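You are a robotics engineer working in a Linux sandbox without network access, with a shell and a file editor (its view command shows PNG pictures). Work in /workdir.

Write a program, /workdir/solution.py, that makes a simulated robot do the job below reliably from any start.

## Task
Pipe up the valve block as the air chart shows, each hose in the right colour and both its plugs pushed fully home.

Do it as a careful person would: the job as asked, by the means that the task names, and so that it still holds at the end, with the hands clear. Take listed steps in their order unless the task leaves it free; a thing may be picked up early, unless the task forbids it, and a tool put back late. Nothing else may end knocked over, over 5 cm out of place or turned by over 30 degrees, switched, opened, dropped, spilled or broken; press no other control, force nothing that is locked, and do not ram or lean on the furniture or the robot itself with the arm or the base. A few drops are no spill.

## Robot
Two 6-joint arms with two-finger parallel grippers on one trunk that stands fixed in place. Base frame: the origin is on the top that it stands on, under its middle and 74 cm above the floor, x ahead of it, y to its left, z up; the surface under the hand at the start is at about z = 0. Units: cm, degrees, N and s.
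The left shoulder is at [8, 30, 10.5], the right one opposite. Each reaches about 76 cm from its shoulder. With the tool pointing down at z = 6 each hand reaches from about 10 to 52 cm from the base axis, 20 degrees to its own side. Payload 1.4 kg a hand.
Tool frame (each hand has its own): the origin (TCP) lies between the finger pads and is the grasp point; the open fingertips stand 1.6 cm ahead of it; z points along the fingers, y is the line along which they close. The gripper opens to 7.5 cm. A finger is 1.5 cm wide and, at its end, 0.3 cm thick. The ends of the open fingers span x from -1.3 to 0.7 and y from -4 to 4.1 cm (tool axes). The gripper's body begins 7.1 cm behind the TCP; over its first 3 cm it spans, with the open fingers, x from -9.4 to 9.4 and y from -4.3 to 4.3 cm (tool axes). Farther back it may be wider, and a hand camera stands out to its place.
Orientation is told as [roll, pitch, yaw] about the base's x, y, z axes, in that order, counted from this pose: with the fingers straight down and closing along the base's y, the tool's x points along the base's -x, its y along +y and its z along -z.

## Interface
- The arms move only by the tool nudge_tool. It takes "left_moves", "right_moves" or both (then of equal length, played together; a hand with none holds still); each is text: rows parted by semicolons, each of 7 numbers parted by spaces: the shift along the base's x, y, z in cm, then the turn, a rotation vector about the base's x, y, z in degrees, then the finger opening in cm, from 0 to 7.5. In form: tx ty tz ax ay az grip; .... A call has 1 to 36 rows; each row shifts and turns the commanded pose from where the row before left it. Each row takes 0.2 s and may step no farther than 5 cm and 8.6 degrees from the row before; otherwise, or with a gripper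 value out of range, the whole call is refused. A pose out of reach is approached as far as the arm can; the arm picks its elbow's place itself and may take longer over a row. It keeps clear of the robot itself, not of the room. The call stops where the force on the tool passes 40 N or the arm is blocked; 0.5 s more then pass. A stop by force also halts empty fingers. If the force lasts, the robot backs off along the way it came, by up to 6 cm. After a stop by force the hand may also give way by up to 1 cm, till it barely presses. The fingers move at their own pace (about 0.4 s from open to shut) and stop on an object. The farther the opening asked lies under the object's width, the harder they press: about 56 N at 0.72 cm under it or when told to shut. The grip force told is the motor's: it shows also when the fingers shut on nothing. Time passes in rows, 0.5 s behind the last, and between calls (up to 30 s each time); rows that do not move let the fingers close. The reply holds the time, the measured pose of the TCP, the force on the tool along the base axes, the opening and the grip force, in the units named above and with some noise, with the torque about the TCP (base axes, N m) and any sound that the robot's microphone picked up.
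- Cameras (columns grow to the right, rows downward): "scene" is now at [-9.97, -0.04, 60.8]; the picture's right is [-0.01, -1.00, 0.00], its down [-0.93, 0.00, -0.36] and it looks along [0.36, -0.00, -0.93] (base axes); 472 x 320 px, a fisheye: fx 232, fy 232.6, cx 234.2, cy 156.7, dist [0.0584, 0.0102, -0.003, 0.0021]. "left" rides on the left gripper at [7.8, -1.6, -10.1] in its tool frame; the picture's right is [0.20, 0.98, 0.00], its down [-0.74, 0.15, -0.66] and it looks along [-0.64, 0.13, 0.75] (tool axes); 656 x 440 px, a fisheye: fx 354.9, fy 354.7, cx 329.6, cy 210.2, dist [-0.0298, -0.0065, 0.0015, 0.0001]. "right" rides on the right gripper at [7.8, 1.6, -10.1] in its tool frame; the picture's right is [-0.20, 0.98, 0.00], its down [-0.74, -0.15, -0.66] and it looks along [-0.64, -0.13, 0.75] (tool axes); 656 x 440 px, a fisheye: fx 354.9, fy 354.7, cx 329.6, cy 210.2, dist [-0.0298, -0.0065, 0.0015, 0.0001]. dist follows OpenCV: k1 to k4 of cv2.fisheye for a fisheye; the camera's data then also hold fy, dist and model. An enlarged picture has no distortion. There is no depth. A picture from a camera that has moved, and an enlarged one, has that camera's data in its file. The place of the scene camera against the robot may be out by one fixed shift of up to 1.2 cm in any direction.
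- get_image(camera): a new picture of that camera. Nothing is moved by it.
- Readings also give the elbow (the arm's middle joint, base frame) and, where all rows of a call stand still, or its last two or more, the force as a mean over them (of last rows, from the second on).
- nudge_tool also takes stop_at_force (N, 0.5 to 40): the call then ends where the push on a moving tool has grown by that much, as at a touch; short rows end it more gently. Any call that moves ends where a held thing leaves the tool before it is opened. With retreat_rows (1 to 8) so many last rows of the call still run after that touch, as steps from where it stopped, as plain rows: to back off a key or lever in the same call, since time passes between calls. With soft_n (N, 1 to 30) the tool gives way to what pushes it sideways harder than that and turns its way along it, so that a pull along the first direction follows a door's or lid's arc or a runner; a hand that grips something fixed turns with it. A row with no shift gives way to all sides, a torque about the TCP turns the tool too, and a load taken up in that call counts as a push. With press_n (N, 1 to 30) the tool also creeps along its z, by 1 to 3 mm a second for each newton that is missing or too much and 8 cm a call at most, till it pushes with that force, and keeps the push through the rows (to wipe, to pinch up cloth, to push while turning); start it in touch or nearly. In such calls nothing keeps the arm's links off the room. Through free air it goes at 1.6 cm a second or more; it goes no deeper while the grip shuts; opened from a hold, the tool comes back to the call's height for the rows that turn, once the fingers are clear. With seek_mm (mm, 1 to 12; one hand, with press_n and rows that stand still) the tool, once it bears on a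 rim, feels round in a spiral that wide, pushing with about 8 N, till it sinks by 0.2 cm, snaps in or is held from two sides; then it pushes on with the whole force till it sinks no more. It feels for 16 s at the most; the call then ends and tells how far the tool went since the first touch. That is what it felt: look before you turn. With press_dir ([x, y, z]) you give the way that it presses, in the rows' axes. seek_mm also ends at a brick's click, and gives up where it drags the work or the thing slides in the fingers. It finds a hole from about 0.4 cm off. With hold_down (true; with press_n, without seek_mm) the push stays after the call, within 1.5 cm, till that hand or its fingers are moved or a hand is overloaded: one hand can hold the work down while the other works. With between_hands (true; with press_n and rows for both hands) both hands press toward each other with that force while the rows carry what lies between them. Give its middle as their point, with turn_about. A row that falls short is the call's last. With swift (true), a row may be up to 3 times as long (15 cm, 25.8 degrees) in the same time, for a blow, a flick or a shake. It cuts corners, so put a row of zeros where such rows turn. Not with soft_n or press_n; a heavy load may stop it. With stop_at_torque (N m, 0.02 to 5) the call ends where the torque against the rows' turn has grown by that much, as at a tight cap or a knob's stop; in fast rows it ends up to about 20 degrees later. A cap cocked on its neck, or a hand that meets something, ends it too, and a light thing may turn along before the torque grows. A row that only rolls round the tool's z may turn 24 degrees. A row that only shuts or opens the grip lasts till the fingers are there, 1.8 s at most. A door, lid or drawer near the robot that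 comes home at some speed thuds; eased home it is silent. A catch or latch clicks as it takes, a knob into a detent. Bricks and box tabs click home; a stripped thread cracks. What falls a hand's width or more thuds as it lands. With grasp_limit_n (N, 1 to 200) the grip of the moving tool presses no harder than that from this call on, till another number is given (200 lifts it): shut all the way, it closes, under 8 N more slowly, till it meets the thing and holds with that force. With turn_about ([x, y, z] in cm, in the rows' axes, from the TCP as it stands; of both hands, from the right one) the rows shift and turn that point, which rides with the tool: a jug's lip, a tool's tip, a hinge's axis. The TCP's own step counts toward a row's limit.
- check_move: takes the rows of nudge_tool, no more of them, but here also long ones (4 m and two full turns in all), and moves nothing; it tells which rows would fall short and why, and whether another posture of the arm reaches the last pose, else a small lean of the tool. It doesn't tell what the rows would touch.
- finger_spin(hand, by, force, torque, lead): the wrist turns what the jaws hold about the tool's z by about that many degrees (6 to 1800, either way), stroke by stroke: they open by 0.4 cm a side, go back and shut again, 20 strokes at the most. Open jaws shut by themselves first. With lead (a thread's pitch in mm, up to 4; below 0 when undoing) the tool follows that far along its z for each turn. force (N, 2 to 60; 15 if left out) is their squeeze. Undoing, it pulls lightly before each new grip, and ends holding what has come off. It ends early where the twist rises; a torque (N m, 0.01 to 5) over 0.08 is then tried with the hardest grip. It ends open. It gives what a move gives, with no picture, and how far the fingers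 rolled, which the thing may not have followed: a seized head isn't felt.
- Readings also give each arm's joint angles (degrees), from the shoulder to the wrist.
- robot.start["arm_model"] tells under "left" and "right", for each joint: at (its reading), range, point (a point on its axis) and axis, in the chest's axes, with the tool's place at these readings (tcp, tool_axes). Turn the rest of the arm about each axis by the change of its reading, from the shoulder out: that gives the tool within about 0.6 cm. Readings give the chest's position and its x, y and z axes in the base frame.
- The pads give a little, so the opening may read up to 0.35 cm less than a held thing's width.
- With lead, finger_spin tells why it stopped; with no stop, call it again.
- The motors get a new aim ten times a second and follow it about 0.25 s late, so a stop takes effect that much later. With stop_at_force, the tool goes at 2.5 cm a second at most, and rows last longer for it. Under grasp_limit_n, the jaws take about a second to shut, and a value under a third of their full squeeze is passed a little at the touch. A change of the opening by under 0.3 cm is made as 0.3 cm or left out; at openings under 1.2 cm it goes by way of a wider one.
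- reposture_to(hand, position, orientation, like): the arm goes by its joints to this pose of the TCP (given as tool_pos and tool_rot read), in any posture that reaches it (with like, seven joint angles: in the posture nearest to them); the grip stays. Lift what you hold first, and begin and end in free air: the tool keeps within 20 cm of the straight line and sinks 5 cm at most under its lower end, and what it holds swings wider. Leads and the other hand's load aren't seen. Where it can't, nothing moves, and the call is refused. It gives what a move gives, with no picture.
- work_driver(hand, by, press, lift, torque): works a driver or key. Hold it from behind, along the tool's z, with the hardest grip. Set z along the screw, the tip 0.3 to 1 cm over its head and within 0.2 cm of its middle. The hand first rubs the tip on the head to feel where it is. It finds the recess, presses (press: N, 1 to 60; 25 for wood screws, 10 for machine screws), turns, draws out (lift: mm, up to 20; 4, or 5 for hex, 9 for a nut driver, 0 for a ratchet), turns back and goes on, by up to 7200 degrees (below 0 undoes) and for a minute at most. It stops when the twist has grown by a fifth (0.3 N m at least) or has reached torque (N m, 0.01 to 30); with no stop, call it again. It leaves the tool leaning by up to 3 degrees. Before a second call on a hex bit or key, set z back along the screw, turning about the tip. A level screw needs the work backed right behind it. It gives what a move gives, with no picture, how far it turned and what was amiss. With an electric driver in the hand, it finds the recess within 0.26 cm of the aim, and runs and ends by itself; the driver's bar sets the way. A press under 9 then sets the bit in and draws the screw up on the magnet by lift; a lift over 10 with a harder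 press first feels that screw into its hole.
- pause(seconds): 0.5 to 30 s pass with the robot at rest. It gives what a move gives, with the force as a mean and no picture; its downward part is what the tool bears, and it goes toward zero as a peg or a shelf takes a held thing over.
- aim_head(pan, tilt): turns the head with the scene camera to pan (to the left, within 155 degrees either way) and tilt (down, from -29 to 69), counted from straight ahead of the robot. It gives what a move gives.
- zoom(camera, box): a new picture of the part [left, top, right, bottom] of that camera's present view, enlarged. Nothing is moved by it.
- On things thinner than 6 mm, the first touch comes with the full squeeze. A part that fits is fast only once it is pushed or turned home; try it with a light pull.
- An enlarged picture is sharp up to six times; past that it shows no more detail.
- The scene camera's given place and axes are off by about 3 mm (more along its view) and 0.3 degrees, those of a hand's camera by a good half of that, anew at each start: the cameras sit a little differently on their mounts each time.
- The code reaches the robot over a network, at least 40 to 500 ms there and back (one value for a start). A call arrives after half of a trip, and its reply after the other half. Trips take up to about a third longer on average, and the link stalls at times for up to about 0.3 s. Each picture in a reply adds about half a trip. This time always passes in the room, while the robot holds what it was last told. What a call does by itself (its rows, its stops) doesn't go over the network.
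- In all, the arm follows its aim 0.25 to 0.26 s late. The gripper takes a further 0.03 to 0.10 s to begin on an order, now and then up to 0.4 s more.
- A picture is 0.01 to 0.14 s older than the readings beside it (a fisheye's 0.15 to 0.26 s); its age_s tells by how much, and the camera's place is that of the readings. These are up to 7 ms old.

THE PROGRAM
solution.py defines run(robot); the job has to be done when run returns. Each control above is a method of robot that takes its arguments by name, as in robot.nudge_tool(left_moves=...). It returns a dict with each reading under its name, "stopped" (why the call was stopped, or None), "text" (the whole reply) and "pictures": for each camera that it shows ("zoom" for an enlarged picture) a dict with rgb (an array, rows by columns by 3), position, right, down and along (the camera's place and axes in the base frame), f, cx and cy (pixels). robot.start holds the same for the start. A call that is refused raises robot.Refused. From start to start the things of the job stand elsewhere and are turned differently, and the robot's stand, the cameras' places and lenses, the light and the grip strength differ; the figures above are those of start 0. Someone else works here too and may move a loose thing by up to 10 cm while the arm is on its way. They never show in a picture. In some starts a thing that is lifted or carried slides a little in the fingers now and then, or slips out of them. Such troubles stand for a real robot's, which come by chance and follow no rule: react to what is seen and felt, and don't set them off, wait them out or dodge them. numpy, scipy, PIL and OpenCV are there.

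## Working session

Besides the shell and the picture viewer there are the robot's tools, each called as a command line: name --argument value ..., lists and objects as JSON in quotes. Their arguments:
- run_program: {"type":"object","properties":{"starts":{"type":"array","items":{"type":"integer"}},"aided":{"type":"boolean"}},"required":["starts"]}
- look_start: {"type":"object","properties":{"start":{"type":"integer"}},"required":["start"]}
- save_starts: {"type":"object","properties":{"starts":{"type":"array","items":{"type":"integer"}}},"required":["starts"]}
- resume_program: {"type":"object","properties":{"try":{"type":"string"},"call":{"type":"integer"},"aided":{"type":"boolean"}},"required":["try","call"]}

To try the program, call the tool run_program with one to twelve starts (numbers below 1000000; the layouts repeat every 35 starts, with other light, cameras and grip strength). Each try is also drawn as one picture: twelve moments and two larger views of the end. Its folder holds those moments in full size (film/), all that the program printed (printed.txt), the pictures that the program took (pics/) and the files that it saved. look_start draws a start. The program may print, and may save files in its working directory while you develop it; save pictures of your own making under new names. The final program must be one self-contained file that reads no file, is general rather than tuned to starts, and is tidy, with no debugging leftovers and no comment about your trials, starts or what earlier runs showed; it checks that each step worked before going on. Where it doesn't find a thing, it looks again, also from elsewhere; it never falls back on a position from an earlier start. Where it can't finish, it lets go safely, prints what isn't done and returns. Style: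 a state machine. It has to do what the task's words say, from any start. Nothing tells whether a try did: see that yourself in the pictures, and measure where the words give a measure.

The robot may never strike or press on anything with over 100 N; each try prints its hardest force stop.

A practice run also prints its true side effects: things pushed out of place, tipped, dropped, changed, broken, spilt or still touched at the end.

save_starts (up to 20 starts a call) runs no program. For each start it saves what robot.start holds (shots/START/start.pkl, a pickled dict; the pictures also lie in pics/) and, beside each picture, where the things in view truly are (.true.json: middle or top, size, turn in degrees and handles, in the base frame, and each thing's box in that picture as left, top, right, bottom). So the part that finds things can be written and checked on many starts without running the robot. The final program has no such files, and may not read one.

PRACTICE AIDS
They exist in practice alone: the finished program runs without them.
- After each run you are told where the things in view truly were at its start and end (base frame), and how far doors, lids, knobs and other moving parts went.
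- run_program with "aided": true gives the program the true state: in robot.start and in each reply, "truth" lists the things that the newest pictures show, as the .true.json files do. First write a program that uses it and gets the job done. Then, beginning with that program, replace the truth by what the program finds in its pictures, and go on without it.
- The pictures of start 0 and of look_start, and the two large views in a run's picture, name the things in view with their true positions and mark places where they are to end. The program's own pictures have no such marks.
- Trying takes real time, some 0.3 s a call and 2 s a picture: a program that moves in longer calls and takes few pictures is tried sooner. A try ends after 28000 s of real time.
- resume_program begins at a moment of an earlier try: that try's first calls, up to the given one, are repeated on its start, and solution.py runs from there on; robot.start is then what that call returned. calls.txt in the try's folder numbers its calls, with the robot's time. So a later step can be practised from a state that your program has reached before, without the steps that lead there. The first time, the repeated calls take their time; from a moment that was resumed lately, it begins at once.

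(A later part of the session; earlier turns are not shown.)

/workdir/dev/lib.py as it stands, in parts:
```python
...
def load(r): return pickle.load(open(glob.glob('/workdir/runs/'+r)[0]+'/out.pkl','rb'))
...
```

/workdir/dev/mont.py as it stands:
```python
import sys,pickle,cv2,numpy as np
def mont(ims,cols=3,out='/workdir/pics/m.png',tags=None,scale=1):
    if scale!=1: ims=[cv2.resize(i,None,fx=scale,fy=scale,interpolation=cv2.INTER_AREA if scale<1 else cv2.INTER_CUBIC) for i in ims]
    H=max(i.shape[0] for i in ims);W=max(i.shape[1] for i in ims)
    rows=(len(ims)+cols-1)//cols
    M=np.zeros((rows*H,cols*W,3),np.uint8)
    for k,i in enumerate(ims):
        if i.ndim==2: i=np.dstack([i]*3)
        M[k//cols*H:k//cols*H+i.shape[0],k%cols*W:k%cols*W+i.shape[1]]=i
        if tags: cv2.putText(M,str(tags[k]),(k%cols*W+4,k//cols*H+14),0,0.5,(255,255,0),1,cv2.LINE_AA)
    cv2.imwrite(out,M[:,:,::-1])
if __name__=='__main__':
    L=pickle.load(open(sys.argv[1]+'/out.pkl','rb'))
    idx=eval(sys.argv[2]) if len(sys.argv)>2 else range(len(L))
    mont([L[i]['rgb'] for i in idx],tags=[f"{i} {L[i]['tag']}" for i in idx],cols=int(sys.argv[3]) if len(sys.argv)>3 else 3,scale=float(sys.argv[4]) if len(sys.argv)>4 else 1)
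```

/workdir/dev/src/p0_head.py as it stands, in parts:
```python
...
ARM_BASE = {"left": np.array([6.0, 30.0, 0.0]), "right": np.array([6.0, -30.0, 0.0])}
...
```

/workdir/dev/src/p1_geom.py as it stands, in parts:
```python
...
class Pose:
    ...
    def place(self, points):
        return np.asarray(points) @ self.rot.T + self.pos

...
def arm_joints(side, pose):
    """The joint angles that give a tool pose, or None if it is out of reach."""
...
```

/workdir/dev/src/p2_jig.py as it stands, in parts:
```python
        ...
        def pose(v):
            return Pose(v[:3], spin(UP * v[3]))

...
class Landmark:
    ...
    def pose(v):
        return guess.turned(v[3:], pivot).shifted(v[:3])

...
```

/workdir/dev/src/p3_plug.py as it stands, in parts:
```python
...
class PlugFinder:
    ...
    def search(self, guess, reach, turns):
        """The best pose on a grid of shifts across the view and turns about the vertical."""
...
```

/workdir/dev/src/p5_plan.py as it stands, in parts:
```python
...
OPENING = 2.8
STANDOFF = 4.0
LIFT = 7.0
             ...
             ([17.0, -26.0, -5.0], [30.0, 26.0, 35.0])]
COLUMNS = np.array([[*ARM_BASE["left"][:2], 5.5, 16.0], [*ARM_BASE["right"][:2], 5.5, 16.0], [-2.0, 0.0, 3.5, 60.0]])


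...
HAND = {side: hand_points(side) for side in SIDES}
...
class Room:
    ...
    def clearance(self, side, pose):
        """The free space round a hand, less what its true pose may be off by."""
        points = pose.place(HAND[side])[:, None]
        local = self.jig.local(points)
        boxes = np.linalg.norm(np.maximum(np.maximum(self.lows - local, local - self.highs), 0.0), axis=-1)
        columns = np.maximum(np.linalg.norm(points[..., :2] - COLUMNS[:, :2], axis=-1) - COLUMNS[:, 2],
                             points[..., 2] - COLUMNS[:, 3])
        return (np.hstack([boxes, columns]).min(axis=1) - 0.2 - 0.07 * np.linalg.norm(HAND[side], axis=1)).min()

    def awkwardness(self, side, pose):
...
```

```bash
cd /workdir/dev; cat > t20.py <<'EOF'
from lib import *
import re
O=pickle.load(open('/workdir/runs/012_start0/probe.pkl','rb'))
for tag,poses,t in O:
    m=re.search(r'\(row (\d+): ([^;]*);',t)
    if not m: print(tag,t[:80]); continue
    k=int(m[1])-1; P=Pose(*poses[max(k-1,0)]); pts=P.place(HAND['left'])
    c=ARM_BASE['left'] if tag[0]!='post' else np.zeros(3)
    r=np.linalg.norm((pts-c)[:,:2],axis=1); i=np.argmin(r+100*(pts[:,2]>17)*(tag[0]!='post'))
    print(tag,'row',k,'r %.1f'%np.linalg.norm((P.pos-c)[:2]),m[2][:26],'| minr %.1f'%r[i],pts[i]-c,'cam' if i>=50 else i,'q',np.round(arm_joints('left',P)) if arm_joints('left',P) is not None else None)
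EOF
python t20.py
```

```text
(1.6, 38, 0) row 12 r 19.0 the arm would meet the rob | minr 2.4 [2.36 0.2  5.35] cam q [ -0. -45. 163.  25.  90.   0.]
(1.6, 38, 20) row 14 r 17.8 the arm would meet the rob | minr 5.9 [ 2.1  -5.5   5.35] cam q [ 11. -46. 162.  31. 109.  26.]
(1.6, 38, -20) row 13 r 18.4 the arm would meet the rob | minr 2.6 [1.47 2.12 5.35] cam q [-11. -44. 161.  29.  72. -25.]
(1.6, 38, 45) row 23 r 12.4 the arm would meet the rob | minr 4.7 [ 4.18 -2.14  8.7 ] 29 q [ 32. -46. 159.  57. 127.  74.]
(1.6, 38, -45) row 16 r 16.6 the arm would meet the rob | minr 8.0 [5.25 5.98 6.24] cam q [-22. -36. 157.  42.  55. -62.]
(1.6, 38, 70) row 22 r 13.0 the arm would meet the rob | minr 8.0 [ 7.09 -3.67  6.33] 28 q [ 31. -27. 152.  63. 127. 104.]
(1.6, 38, -70) row 22 r 13.0 the arm would meet the rob | minr 8.0 [7.09 3.67 6.33] 24 q [ -31.  -27.  152.   63.   53. -104.]
(1.6, 38, 90) row 17 r 16.0 joint 6 at its end (1 is a | minr 11.8 [11.7   1.19 15.35] 41 q [ 23. -10. 142.  65. 125. 118.]
(1.6, 38, -90) row 17 r 16.0 joint 6 at its end (1 is a | minr 11.8 [11.7  -1.19 15.35] 37 q [ -23.  -10.  142.   65.   55. -118.]
(1.6, 38, 110) row 0 r 28.0 joint 6 at its end (1 is a | minr 23.0 [22.92  1.38 12.98] 40 q [ 12.  20. 110.  73. 122. 128.]
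(1.6, 38, -110) row 0 r 28.0 joint 6 at its end (1 is a | minr 23.0 [22.92 -1.38 12.98] 36 q [ -12.   20.  110.   73.   58. -128.]
(1.6, 8, 0) row 14 r 17.8 the arm would meet the rob | minr 5.3 [ 5.27  0.2  13.17] cam q [ -0. -14. 141.  44.  90.   0.]
(1.6, 8, 20) row 20 r 14.2 the arm would meet the rob | minr 4.7 [ 2.36 -4.1  13.17] cam q [ -2. -23. 147.  48.  92.  17.]
(1.6, 8, -20) row 14 r 17.8 the arm would meet the rob | minr 4.8 [ 4.72  0.72 13.17] cam q [  2. -14. 141.  45.  88. -18.]
(1.6, 8, 45) row 26 r 10.6 the arm would meet the rob | minr 5.7 [ 5.59  1.07 11.41] 29 q [ -7. -35. 153.  56.  95.  38.]
(1.6, 8, -45) row 22 r 13.0 the arm would meet the rob | minr 5.4 [ 4.25  3.37 13.73] cam q [  6. -28. 150.  52.  85. -39.]
(1.6, 8, 70) row 22 r 13.0 the arm would meet the rob | minr 8.1 [ 8.   -1.15 11.41] 29 q [ -8. -29. 150.  55.  97.  62.]
(1.6, 8, -70) row 23 r 12.4 the arm would meet the rob | minr 7.5 [ 7.4   1.15 11.41] 25 q [  8. -30. 151.  56.  83. -61.]
(1.6, 8, 90) row 22 r 13.0 the arm would meet the rob | minr 9.0 [ 8.7  -2.37  8.44] 28 q [ -9. -30. 151.  58.  98.  81.]
(1.6, 8, -90) row 22 r 13.0 the arm would meet the rob | minr 9.0 [8.7  2.37 8.44] 24 q [  9. -30. 151.  58.  82. -81.]
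(1.6, 8, 110) row 21 r 13.6 the arm would meet the rob | minr 8.6 [8.54 1.32 9.19] 34 q [ -8. -29. 150.  60.  98. 102.]
(1.6, 8, -110) row 20 r 14.2 the arm would meet the rob | minr 9.2 [ 9.14 -1.32  9.19] 30 q [   8.  -27.  149.   60.   82. -102.]
(5.4, 38, 0) row 8 r 21.4 the arm would meet the rob | minr 4.8 [4.76 0.2  9.15] cam q [ -0. -40. 152.  29.  90.   0.]
(5.4, 38, 20) row 16 r 16.6 the arm would meet the rob | minr 5.5 [ 2.05 -5.08  7.58] cam q [ 13. -52. 154.  44. 109.  27.]
(5.4, 38, -20) row 9 r 20.8 the arm would meet the rob | minr 4.4 [3.87 2.12 9.15] cam q [ -9. -38. 151.  33.  73. -24.]
(5.4, 38, 45) row 21 r 13.6 the arm would meet the rob | minr 5.8 [ 5.38 -2.14 12.5 ] 29 q [ 29. -45. 151.  62. 126.  69.]
(5.4, 38, -45) row 21 r 13.6 the arm would meet the rob | minr 5.8 [ 5.38  2.14 12.5 ] 25 q [-29. -45. 151.  62.  54. -69.]
(5.4, 38, 70) row 21 r 13.6 the arm would meet the rob | minr 8.5 [ 7.69 -3.67 10.13] 28 q [ 29. -29. 144.  72. 127. 102.]
(5.4, 38, -70) row 21 r 13.6 the arm would meet the rob | minr 8.5 [ 7.69  3.67 10.13] 24 q [ -29.  -29.  144.   72.   53. -102.]
(5.4, 38, 90) row 17 r 16.0 joint 6 at its end (1 is a | minr 11.8 [11.7  -1.22 13.46] 34 q [ 23. -14. 136.  75. 125. 118.]
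(5.4, 38, -90) row 17 r 16.0 joint 6 at its end (1 is a | minr 11.8 [11.7   1.22 13.46] 30 q [ -23.  -14.  136.   75.   55. -118.]
(5.4, 38, 110) row 0 r 28.0 joint 6 at its end (1 is a | minr 23.0 [22.92  1.38 16.78] 40 q [ 12.  17. 104.  81. 122. 128.]
(5.4, 38, -110) row 0 r 28.0 joint 6 at its end (1 is a | minr 23.0 [22.92 -1.38 16.78] 36 q [ -12.   17.  104.   81.   58. -128.]
(5.4, 8, 0) row 16 r 16.6 the arm would meet the rob | minr 4.1 [ 4.07  0.2  16.97] cam q [ -0. -20. 136.  55.  90.   0.]
(5.4, 8, 20) row 26 r 10.6 the arm would meet the rob | minr 3.4 [ 1.14 -3.23 13.29] cam q [ -3. -36. 145.  64.  92.  17.]
(5.4, 8, -20) row 16 r 16.6 the arm would meet the rob | minr 3.6 [ 3.52  0.72 16.97] cam q [  2. -20. 136.  56.  88. -18.]
(5.4, 8, 45) row 26 r 10.6 the arm would meet the rob | minr 5.7 [ 5.59  1.07 15.21] 29 q [ -7. -37. 145.  66.  95.  38.]
(5.4, 8, -45) row 25 r 11.2 the arm would meet the rob | minr 4.1 [ 2.85  2.98 13.56] cam q [  7. -35. 144.  65.  85. -38.]
(5.4, 8, 70) row 22 r 13.0 the arm would meet the rob | minr 8.1 [ 8.   -1.15 15.21] 29 q [ -8. -31. 142.  65.  97.  62.]
(5.4, 8, -70) row 22 r 13.0 the arm would meet the rob | minr 8.1 [ 8.    1.15 15.21] 25 q [  8. -31. 142.  65.  83. -62.]
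(5.4, 8, 90) row 22 r 13.0 the arm would meet the rob | minr 9.0 [ 8.7  -2.37 12.24] 28 q [ -9. -32. 143.  68.  98.  81.]
(5.4, 8, -90) row 22 r 13.0 the arm would meet the rob | minr 9.0 [ 8.7   2.37 12.24] 24 q [  9. -32. 143.  68.  82. -81.]
(5.4, 8, 110) row 22 r 13.0 the arm would meet the rob | minr 8.1 [ 7.94  1.32 12.99] 34 q [ -9. -33. 143.  71.  98. 101.]
(5.4, 8, -110) row 21 r 13.6 the arm would meet the rob | minr 8.6 [ 8.54 -1.32 12.99] 30 q [   8.  -31.  142.   71.   82. -102.]
(9, 38, 0) row 8 r 21.4 the arm would meet the rob | minr 4.8 [ 4.76  0.2  12.75] cam q [ -0. -40. 144.  38.  90.   0.]
(9, 38, 20) row 18 r 15.4 the arm would meet the rob | minr 5.1 [ 2.01 -4.66  9.6 ] cam q [ 14. -54. 146.  55. 110.  28.]
(9, 38, -20) row 9 r 20.8 the arm would meet the rob | minr 4.4 [ 3.87  2.12 12.75] cam q [ -9. -39. 143.  42.  73. -24.]
(9, 38, 45) row 24 r 11.8 the arm would meet the rob | minr 4.2 [ 3.58 -2.14 16.1 ] 29 q [ 34. -48. 143.  77. 127.  77.]
(9, 38, -45) row 24 r 11.8 the arm would meet the rob | minr 4.2 [ 3.58  2.14 16.1 ] 25 q [-34. -48. 143.  77.  53. -77.]
(9, 38, 70) row 23 r 12.4 the arm would meet the rob | minr 7.5 [ 6.49 -3.67 13.73] 28 q [ 32. -32. 138.  84. 127. 105.]
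(9, 38, -70) row 23 r 12.4 the arm would meet the rob | minr 7.5 [ 6.49  3.67 13.73] 24 q [ -32.  -32.  138.   84.   53. -105.]
(9, 38, 90) row 17 r 16.0 joint 6 at its end (1 is a | minr 12.9 [11.7  -5.47 13.73] 28 q [ 23. -16. 129.  84. 125. 118.]
(9, 38, -90) row 17 r 16.0 joint 6 at its end (1 is a | minr 12.9 [11.7   5.47 13.73] 24 q [ -23.  -16.  129.   84.   55. -118.]
(9, 38, 110) row 0 r 28.0 joint 6 at its end (1 is a | minr 24.0 [23.85  2.45 16.88] 22 q [ 12.  15.  98.  89. 122. 128.]
(9, 38, -110) row 0 r 28.0 joint 6 at its end (1 is a | minr 24.0 [23.85 -2.45 16.88] 16 q [ -12.   15.   98.   89.   58. -128.]
(9, 8, 0) row 21 r 13.6 the arm would meet the rob | minr 1.6 [ 1.62  0.2  16.61] cam q [ -0. -28. 133.  67.  90.   0.]
(9, 8, 20) row 31 r 7.6 the arm would meet the rob | minr 3.7 [-1.86 -3.23 16.89] cam q [ -4. -44. 139.  77.  92.  16.]
(9, 8, -20) row 22 r 13.0 the arm would meet the rob | minr 0.7 [ 0.45  0.52 16.61] cam q [  3. -30. 134.  69.  88. -17.]
(9, 8, 45) row 27 r 10.0 the arm would meet the rob | minr 5.5 [ 5.28  1.36 15.84] 28 q [ -7. -38. 137.  75.  95.  38.]
(9, 8, -45) row 27 r 10.0 the arm would meet the rob | minr 4.4 [ 0.25  4.38 16.89] cam q [  7. -38. 137.  75.  85. -38.]
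(9, 8, 70) row 24 r 11.8 the arm would meet the rob | minr 7.0 [ 6.95 -0.76 15.84] 28 q [ -9. -35. 136.  75.  97.  61.]
(9, 8, -70) row 24 r 11.8 the arm would meet the rob | minr 7.0 [ 6.95  0.76 15.84] 24 q [  9. -35. 136.  75.  83. -61.]
(9, 8, 90) row 24 r 11.8 the arm would meet the rob | minr 7.9 [ 7.5  -2.37 15.84] 28 q [-10. -36. 136.  78.  98.  80.]
(9, 8, -90) row 24 r 11.8 the arm would meet the rob | minr 7.9 [ 7.5   2.37 15.84] 24 q [ 10. -36. 136.  78.  82. -80.]
(9, 8, 110) row 24 r 11.8 the arm would meet the rob | minr 6.9 [ 6.74  1.32 16.59] 34 q [-10. -36. 136.  82.  98. 100.]
(9, 8, -110) row 23 r 12.4 the arm would meet the rob | minr 7.5 [ 7.34 -1.32 16.59] 30 q [   9.  -35.  136.   81.   82. -101.]
('post', 38, -90, 0) row 11 r 10.6 the arm would meet the rob | minr 6.4 [ 6.3  -1.19 15.35] 37 q [ 79.  -9. 145.   7.  83.  -9.]
('post', 38, -90, -6) row 11 r 12.2 the arm would meet the rob | minr 6.3 [ 6.3  -0.53  6.33] 24 q [ 81.   4. 132.   6.  85.  -7.]
('post', 38, -90, 6) row 7 r 14.3 the arm would meet the rob | minr 9.2 [ 8.7   2.96 12.98] 36 q [ 68. -23. 153.  13.  77. -18.]
('post', 38, -130, 0) row 13 r 9.4 the arm would meet the rob | minr 4.2 [ 4.15  0.44 12.98] 36 q [ 73.  -1. 135.  23.  59. -51.]
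('post', 38, -130, -6) row 15 r 10.2 the arm would meet the rob | minr 5.9 [ 4.14 -4.15 15.35] 37 q [ 78.  10. 124.  21.  61. -45.]
('post', 38, -130, 6) row 24 r 6.6 the arm would meet the rob | minr 2.8 [ 2.74  0.64 11.56] 23 q [ 86. -21. 151.  20.  65. -37.]
('post', 38, -50, 0) row 9 r 11.8 the arm would meet the rob | minr 4.7 [3.8  2.84 8.7 ] 25 q [ 87.  -6. 141.  13. 112.  30.]
('post', 38, -50, -6) row 2 r 17.1 the arm would meet the rob | minr 4.6 [ 4.23  1.8  18.94] 43 q [ 80.   8. 127.  11. 108.  24.]
('post', 38, -50, 6) row 14 r 10.7 the arm would meet the rob | minr 6.3 [4.72 4.17 9.66] 30 q [ 95. -20. 151.  20. 116.  38.]
('post', 8, -90, 0) row 11 r 10.6 the arm would meet the rob | minr 6.7 [6.3  2.37 8.44] 24 q [ 82.  14. 114.  45.  89.  -8.]
('post', 8, -90, -6) row 16 r 9.7 the arm would meet the rob | minr 4.3 [3.8  2.01 9.76] cam q [88. 25. 98. 49. 90. -2.]
('post', 8, -90, 6) row 12 r 11.7 the arm would meet the rob | minr 6.0 [ 5.7  -1.9  12.91] 37 q [ 81.   1. 128.  43.  89.  -9.]
('post', 8, -130, 0) row 8 r 12.4 the arm would meet the rob | minr 5.2 [ 4.03 -3.29 12.91] 37 q [ 81.  14. 114.  47.  84. -49.]
('post', 8, -130, -6) row 14 r 10.7 the arm would meet the rob | minr 6.5 [ 3.86 -5.19 12.16] 31 q [ 88.  25.  99.  51.  85. -42.]
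('post', 8, -130, 6) row 10 r 12.7 the arm would meet the rob | minr 3.5 [3.09 1.62 8.16] 17 q [ 81.   1. 128.  45.  84. -48.]
('post', 8, -50, 0) row 13 r 9.4 the arm would meet the rob | minr 3.9 [1.34 3.7  9.76] cam q [ 82.  13. 115.  45.  94.  31.]
('post', 8, -50, -6) row 10 r 12.7 the arm would meet the rob | minr 0.9 [0.59 0.73 9.21] cam q [80. 26. 97. 50. 94. 30.]
('post', 8, -50, 6) row 14 r 10.7 the arm would meet the rob | minr 6.4 [3.98 5.05 8.44] 24 q [ 81.   1. 129.  44.  94.  31.]
```

```bash
cd /workdir/dev; python - <<'EOF'
p='/workdir/dev/src/p5_plan.py'; s=open(p).read()
s=s.replace('''COLUMNS = np.array([[*ARM_BASE["left"][:2], 5.5, 16.0], [*ARM_BASE["right"][:2], 5.5, 16.0], [-2.0, 0.0, 3.5, 60.0]])
''','''ROBOT_COLUMNS = np.array([(0.0, 0.0, 5.3, 60.0)] + [
    (base[0], base[1] + aside, 3.7, top) for base in ARM_BASE.values() for aside, top in ((0, 16.0), (-6.5, 2.0), (6.5, 2.0))])
''')
s=s.replace('''        columns = np.maximum(np.linalg.norm(points[..., :2] - COLUMNS[:, :2], axis=-1) - COLUMNS[:, 2],
                             points[..., 2] - COLUMNS[:, 3])
        return (np.hstack([boxes, columns]).min(axis=1) - 0.2 - 0.07 * np.linalg.norm(HAND[side], axis=1)).min()
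''','''        columns = np.maximum(np.linalg.norm(points[..., :2] - ROBOT_COLUMNS[:, :2], axis=-1) - ROBOT_COLUMNS[:, 2],
                             points[..., 2] - ROBOT_COLUMNS[:, 3])
        slack = 0.2 + 0.07 * np.linalg.norm(HAND[side], axis=1)
        own = min((columns.min(axis=1) - slack).min(), np.linalg.norm((pose.pos - ARM_BASE[side])[:2]) - 14.3)
        return min((boxes.min(axis=1) - slack).min(), 3.0 * own)
''')
s=s.replace('STANDOFF = 4.0','STANDOFF = 3.5')
open(p,'w').write(s)
EOF
python t19.py "[0,1,2,3,5,6,8,10,14]" | cut -c1-150
```

```text
== 0 [36.7   5.39  4.5 ] ports [[0.0, 0.0, 0.0, 0.0, 0.0, 0.0, 0.0, 0.0, inf, inf], [inf, inf, 0.0, 0.0, 0.0, 0.0, 0.0, 0.0, 0.0, 0.0]]
blue   [22.94 42.73]   75 crowd 0.0 n14 best 0.9 -> 0.9 left 1 (0, 0) look [0. 0. 5.]
blue   [10.59  6.29] -112 crowd 0.0 n12 best 0.8 -> 0.8 left 3 (0, 0) look [0. 0. 5.]
blue   [31.   48.35]   90 crowd 0.0 n10 best 1.3 -> 1.3 left 1 (-15, 0) look [0. 0. 5.]
blue   [29.53  9.85]  -98 crowd 0.0 n10 best 1.1 -> 1.1 left 3 (0, 14) look [0. 0. 5.]
orange [15.13 10.75]   98 crowd 0.0 n14 best 0.7 -> 0.7 right 5 (0, 0) look [0. 0. 5.]
orange [ 23.74 -26.53]  -75 crowd 0.0 n17 best 0.8 -> 0.8 left 7 (0, 0) look [0. 0. 5.]
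orange [23.93 11.35]   98 crowd 6.0 n18 best 6.3 -> 6.3 right 5 (0, 0) look [0. 0. 5.]
          SHIFT 3.0 left [25.22 -0.28  1.18] [-82.5   8.    0. ] -> [22.9   3.81  2.08] -80 (0.3s)
orange [ 31.27 -26.15]  -83 crowd 0.0 n11 best 1.4 -> 1.4 left 7 (0, 14) look [0. 0. 5.]
white  [26.87 29.35]   82 crowd 0.0 n11 best 0.5 -> 1.4 right 4 (0, -14) look [0. 0. 5.]
white  [ 14.53 -18.08] -120 crowd 0.0 n0 
          SHIFT 3.1 right [ 17.16 -13.46   1.18] [64.5  8.   0. ] -> [ 23.28 -28.81   2.08] 102 (0.3s)
== 1 [38.38  0.14  4.5 ] ports [[0.0, 0.0, 0.0, 0.0, 0.0, 0.0, 0.0, inf, inf, inf], [inf, inf, 0.0, 0.0, 0.0, 0.0, 0.0, 0.0, 0.0, 0.0]]
blue   [19.47 33.75]   82 crowd 0.0 n0 
          SHIFT 3.6 right [17.48 21.6   1.13] [76.5 25.   0. ] -> [22.67 22.22  2.03] 65 (0.2s)
blue   [12.53 -4.15]  -98 crowd 0.0 n12 best 0.8 -> 0.8 left 3 (0, 0) look [0. 0. 5.]
blue   [21.19 41.11]  112 crowd 0.0 n14 best 1.2 -> 1.2 left 1 (0, 0) look [0. 0. 5.]
blue   [32.34  4.27]  -75 crowd 0.0 n12 best 0.3 -> 0.3 left 3 (0, 0) look [0. 0. 5.]
orange [23.33  2.95]   98 crowd 0.0 n18 best 0.3 -> 0.3 right 5 (0, 0) look [0. 0. 5.]
orange [ 30.07 -34.95]  -83 crowd 0.0 n16 best 0.5 -> 0.5 right 7 (0, 0) look [0. 0. 5.]
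orange [27.41 -6.09]   68 crowd 1.5 n18 best 2.1 -> 2.1 right 5 (0, 0) look [0. 0. 5.]
orange [ 14.79 -42.31] -112 crowd 0.0 n6 best 3.9 -> 3.9 right 7 (0, -14) look [2. 0. 5.]
white  [ 9.52 17.68]  120 crowd 0.0 n8 best 0.7 -> 0.7 right 4 (0, 0) look [2. 0. 5.]
white  [ 22.47 -29.75]  -83 crowd 0.0 n4 best 2.2 -> 2.2 right 9 (15, 0) look [0. 0. 5.]
== 2 [37.27  0.    4.5 ] ports [[0.0, 0.0, 0.0, 0.0, 0.0, 0.0, 0.0, inf, inf, inf], [inf, inf, 0.0, 0.0, 0.0, 0.0, 0.0, 0.0, 0.0, 0.0]]
blue   [32.   41.75]   90 crowd 0.0 n10 best 1.2 -> 1.2 left 1 (-15, 0) look [0. 0. 5.]
blue   [30.2   3.25]  -90 crowd 0.0 n12 best 0.1 -> 0.1 left 3 (0, 0) look [0. 0. 5.]
blue   [28.47 46.15]   82 crowd 0.0 n18 best 0.5 -> 0.5 left 1 (0, 0) look [0. 0. 5.]
blue   [23.73  7.65]  -98 crowd 0.0 n18 best 0.3 -> 0.3 left 3 (0, 0) look [0. 0. 5.]
orange [18.13 -5.45]   98 crowd 4.3 n18 best 4.9 -> 4.9 right 5 (0, 0) look [0. 0. 5.]
orange [ 23.47 -43.35]  -83 crowd 0.0 n16 best 0.7 -> 0.7 right 7 (0, 0) look [0. 0. 5.]
orange [31.4  -7.85]   90 crowd 0.0 n10 best 1.0 -> 1.0 right 5 (0, -14) look [0. 0. 5.]
orange [ 31.2  -46.15]  -90 crowd 0.0 n10 best 1.2 -> 1.2 right 7 (15, 0) look [0. 0. 5.]
white  [14.53 31.35]   98 crowd 0.0 n1 best 2.7 -> 2.7 right 4 (-15, 14) look [0. 0. 5.]
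white  [ 18.2  -17.95]  -90 crowd 3.8 n0 
          SHIFT 5.8 left [16.87  0.05  1.13] [-90.  25.   0.] -> [ 23.51 -16.24   2.03] -83 (0.3s)
== 3 [37.66 -0.37  4.5 ] ports [[0.0, 0.0, 0.0, 0.0, 0.0, 0.0, 0.0, inf, inf, inf], [inf, inf, 0.0, 0.0, 0.0, 0.0, 0.0, 0.0, 0.0, 0.0]]
blue   [23.13 30.15]   98 crowd 0.0 n4 best 3.6 -> 3.6 left 1 (-15, 0) look [0. 0. 5.]
blue   [11.56 -3.33] -142 crowd 6.0 n14 best 6.6 -> 6.6 left 3 (0, 0) look [0. 0. 5.]
          SHIFT 2.3 left [15.83  0.23  1.18] [-136.5    8.     0. ] -> [24.03 -2.67  2.08] -119 (0.3s)
blue   [29.53 45.35]   98 crowd 0.0 n10 best 1.2 -> 1.2 left 1 (-15, 0) look [0. 0. 5.]
blue   [33.27  7.25]  -83 crowd 0.0 n6 best 1.0 -> 1.0 left 3 (0, 14) look [0. 0. 5.]
orange [11.19  4.91]  112 crowd 0.0 n12 best 0.9 -> 0.9 right 5 (0, 0) look [0. 0. 5.]
orange [ 14.33 -32.75]  -98 crowd 0.0 n0 
          SHIFT 3.7 left [ 15.22 -21.19   1.13] [-100.5   25.     0. ] -> [ 24.07 -21.53   2.03] -81 (0.2s)
orange [32.13 -9.45]   98 crowd 0.0 n6 best 1.7 -> 1.7 right 5 (0, -14) look [0. 0. 5.]
orange [ 35.8  -47.75]  -90 crowd 0.0 n2 best 3.0 -> 3.0 right 7 (15, 14) look [-2.  0.  5.]
white  [19.27 33.95]   82 crowd 0.0 n0 
          SHIFT 3.2 right [17.93 23.65  1.13] [88.5 25.  -0. ] -> [16.93 19.62  2.03] 90 (0.2s)
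white  [ 16.93 -15.15]  -98 crowd 5.2 n0 
          SHIFT 2.7 right [ 17.69 -10.63   1.18] [85.5  8.   0. ] -> [ 27.02 -30.57   2.08] 95 (0.3s)
== 5 [38.43 -0.64  4.5 ] ports [[0.0, 0.0, 0.0, 0.0, 0.0, 0.0, 0.0, inf, inf, inf], [inf, inf, 0.0, 0.0, 0.0, 0.0, 0.0, 0.0, 0.0, 0.0]]
blue   [25.94 30.73]   75 crowd 0.0 n14 best 0.8 -> 0.8 left 1 (0, 0) look [0. 0. 5.]
blue   [11.07 -4.24] -128 crowd 0.0 n12 best 0.7 -> 0.7 left 3 (0, 0) look [0. 0. 5.]
blue   [34.4  44.35]   90 crowd 0.0 n4 best 2.0 -> 2.0 left 1 (-15, 0) look [0. 0. 5.]
blue   [32.33  6.05]  -98 crowd 0.0 n6 best 1.0 -> 1.0 left 3 (0, 14) look [0. 0. 5.]
orange [14.73  5.55]   98 crowd 5.2 n16 best 6.1 -> 6.1 right 5 (0, 0) look [0. 0. 5.]
          SHIFT 2.6 left [15.35 -2.67  1.18] [-85.5   8.    0. ] -> [15.54  1.32  2.08] -86 (0.3s)
orange [ 15.8  -32.75]  -90 crowd 0.0 n0 
          SHIFT 3.6 left [ 15.57 -21.18   1.13] [-96.  25.   0.] -> [ 23.38 -21.76   2.03] -79 (0.3s)
orange [19.87 -0.96]  128 crowd 0.0 n18 best 0.2 -> 0.2 right 5 (0, 0) look [0. 0. 5.]
orange [ 32.6  -36.15]  -90 crowd 0.0 n8 best 1.8 -> 1.8 right 7 (0, 14) look [-2.  0.  5.]
white  [29.67 17.75]   82 crowd 0.0 n9 best 0.3 -> 0.3 right 4 (0, 0) look [0. 0. 5.]
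white  [ 22.26 -31.13] -105 crowd 0.0 n1 best 4.2 -> 4.2 right 9 (15, -14) look [0. 0. 5.]
== 6 [37.03  0.28  4.5 ] ports [[0.0, 0.0, 0.0, 0.0, 0.0, 0.0, 0.0, inf, inf, inf], [inf, inf, 0.0, 0.0, 0.0, 0.0, 0.0, 0.0, 0.0, 0.0]]
blue   [28.13 47.95]   98 crowd 0.0 n12 best 0.7 -> 0.7 left 1 (0, 0) look [-2.  0.  5.]
blue   [34.6  10.25]  -90 crowd 0.0 n2 best 4.5 -> 4.5 left 3 (15, 14) look [-2.  0.  5.]
blue   [33.6  41.15]   90 crowd 0.0 n2 best 2.2 -> 2.2 left 1 (-15, -14) look [-2.  0.  5.]
blue   [30.73  2.85]  -98 crowd 0.0 n6 best 1.0 -> 1.0 left 3 (0, 14) look [0. 0. 5.]
orange [21.6   7.55]   90 crowd 0.0 n18 best 0.6 -> 0.6 right 5 (0, 0) look [0. 0. 5.]
orange [ 21.   -30.95]  -90 crowd 0.0 n6 best 2.8 -> 2.8 right 7 (15, 0) look [2. 0. 5.]
orange [32.27 -5.85]   82 crowd 0.0 n10 best 1.1 -> 1.1 right 5 (0, -14) look [0. 0. 5.]
orange [ 27.13 -43.75]  -98 crowd 0.0 n12 best 0.3 -> 0.3 right 7 (0, 0) look [0. 0. 5.]
white  [19.2  18.75]   90 crowd 0.0 n9 best 0.7 -> 0.7 right 4 (0, 0) look [0. 0. 5.]
white  [ 15.93 -30.75]  -98 crowd 0.0 n0 
          SHIFT 4.1 left [ 16.36 -18.48   1.13] [-85.5  25.    0. ] -> [ 22.42 -22.58   2.03] -76 (0.3s)
== 8 [37.13 14.71  4.5 ] ports [[0.0, 0.0, 0.0, 0.0, 0.0, 0.0, 0.0, 0.0, 0.0, inf], [inf, inf, inf, inf, 0.0, 0.0, 0.0, 0.0, 0.0, 0.0]]
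blue   [13.33 46.55]   98 crowd 0.0 n12 best 1.4 -> 1.4 left 1 (0, 0) look [0. 0. 5.]
blue   [17.67  8.45]  -83 crowd 2.5 n12 best 3.4 -> 3.4 left 3 (0, 0) look [0. 0. 5.]
blue   [27.26 47.13]  105 crowd 0.0 n8 best 1.3 -> 1.3 left 1 (-15, 0) look [0. 0. 5.]
blue   [33.67  9.25]  -83 crowd 0.0 n4 best 2.2 -> 2.2 left 3 (0, 14) look [-2.  0.  5.]
orange [24.33 17.35]   98 crowd 0.0 n18 best 0.3 -> 0.3 right 5 (0, 0) look [0. 0. 5.]
orange [ 30.27 -20.55]  -83 crowd 0.0 n16 best 0.4 -> 0.4 left 7 (0, 0) look [0. 0. 5.]
orange [14.6  24.15]   90 crowd 5.4 n14 best 6.4 -> 6.4 right 5 (0, 0) look [2. 0. 5.]
          SHIFT 3.1 left [14.16 14.7   1.18] [-97.5   8.    0. ] -> [18.91 14.92  2.08] -108 (0.3s)
orange [ 12.33 -14.15]  -98 crowd 0.0 n10 best 1.1 -> 1.1 left 7 (0, 0) look [0. 0. 5.]
white  [20.47 44.15]   82 crowd 0.0 n7 best 0.7 -> 0.7 left 4 (0, 0) look [0. 0. 5.]
white  [14.13 -4.95]  -98 crowd 3.1 n0 
          SHIFT 7.2 left [14.93  6.06  1.13] [-88.5  25.    0. ] -> [ 20.81 -15.81   2.03] -50 (0.3s)
== 10 [37.62 11.24  4.5 ] ports [[0.0, 0.0, 0.0, 0.0, 0.0, 0.0, 0.0, 0.0, 0.0, inf], [inf, inf, inf, 0.0, 0.0, 0.0, 0.0, 0.0, 0.0, 0.0]]
blue   [18.53 56.35]   98 crowd 0.0 n18 best 0.7 -> 0.7 left 1 (0, 0) look [0. 0. 5.]
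blue   [23.87 18.25]  -83 crowd 0.0 n16 best 0.6 -> 0.6 left 3 (0, 0) look [0. 0. 5.]
blue   [31.53 59.95]   98 crowd 0.0 n6 best 2.6 -> 2.6 left 1 (-15, 0) look [0. 0. 5.]
blue   [33.   21.25]  -90 crowd 0.0 n6 best 1.7 -> 1.7 left 3 (0, 14) look [0. 0. 5.]
orange [32.07  3.55]   82 crowd 0.0 n10 best 1.1 -> 1.1 right 5 (0, -14) look [0. 0. 5.]
orange [ 28.93 -34.55]  -98 crowd 0.0 n10 best 1.3 -> 1.3 right 7 (15, 0) look [0. 0. 5.]
orange [27.87  6.55]   82 crowd 0.0 n18 best 0.4 -> 0.4 right 5 (0, 0) look [0. 0. 5.]
orange [ 23.53 -31.35]  -98 crowd 0.0 n10 best 1.4 -> 1.4 left 7 (0, 14) look [0. 0. 5.]
white  [18.   35.15]   90 crowd 0.0 n0 
          SHIFT 3.4 right [18.14 23.57  1.13] [94.5 25.   0. ] -> [18.15 19.57  2.03] 95 (0.3s)
white  [ 18.6  -14.35]  -90 crowd 0.0 n0 
          SHIFT 3.5 right [18.53 -9.64  1.18] [94.5  8.   0. ] -> [ 26.32 -25.68   2.08] 102 (0.3s)
== 14 [37.    9.52  4.5 ] ports [[0.0, 0.0, 0.0, 0.0, 0.0, 0.0, 0.0, 0.0, 0.0, inf], [inf, inf, inf, 0.0, 0.0, 0.0, 0.0, 0.0, 0.0, 0.0]]
blue   [23.14 40.73]   75 crowd 0.0 n16 best 0.8 -> 0.8 left 1 (0, 0) look [0. 0. 5.]
blue   [14.86  3.27] -105 crowd 0.0 n18 best 0.7 -> 0.7 left 3 (0, 0) look [0. 0. 5.]
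blue   [13.59 46.91]  112 crowd 0.0 n16 best 0.8 -> 0.8 left 1 (0, 0) look [0. 0. 5.]
blue   [27.01 10.89]  -67 crowd 0.2 n18 best 0.8 -> 0.8 left 3 (0, 0) look [0. 0. 5.]
orange [15.79  9.91]  112 crowd 6.0 n18 best 6.6 -> 6.6 right 5 (0, 0) look [0. 0. 5.]
          SHIFT 1.8 left [18.22  4.24  1.18] [-66.   8.   0.] -> [22.51  7.93  2.08] -75 (0.3s)
orange [ 23.8  -26.95]  -90 crowd 0.0 n18 best 0.7 -> 0.7 left 7 (0, 0) look [0. 0. 5.]
orange [28.    2.35]   90 crowd 0.0 n16 best 0.2 -> 0.2 right 5 (0, 0) look [0. 0. 5.]
orange [ 28.8  -35.95]  -90 crowd 0.0 n12 best 0.4 -> 0.4 right 7 (0, 0) look [0. 0. 5.]
white  [27.27 38.55]   82 crowd 0.0 n9 best 0.4 -> 0.4 left 4 (0, 0) look [0. 0. 5.]
white  [ 20.73 -10.55]  -98 crowd 6.0 n0 
          SHIFT 8.2 left [21.81  2.79  1.13] [-100.5   25.     0. ] -> [ 20.72 -18.74   2.03] -68 (0.3s)
```

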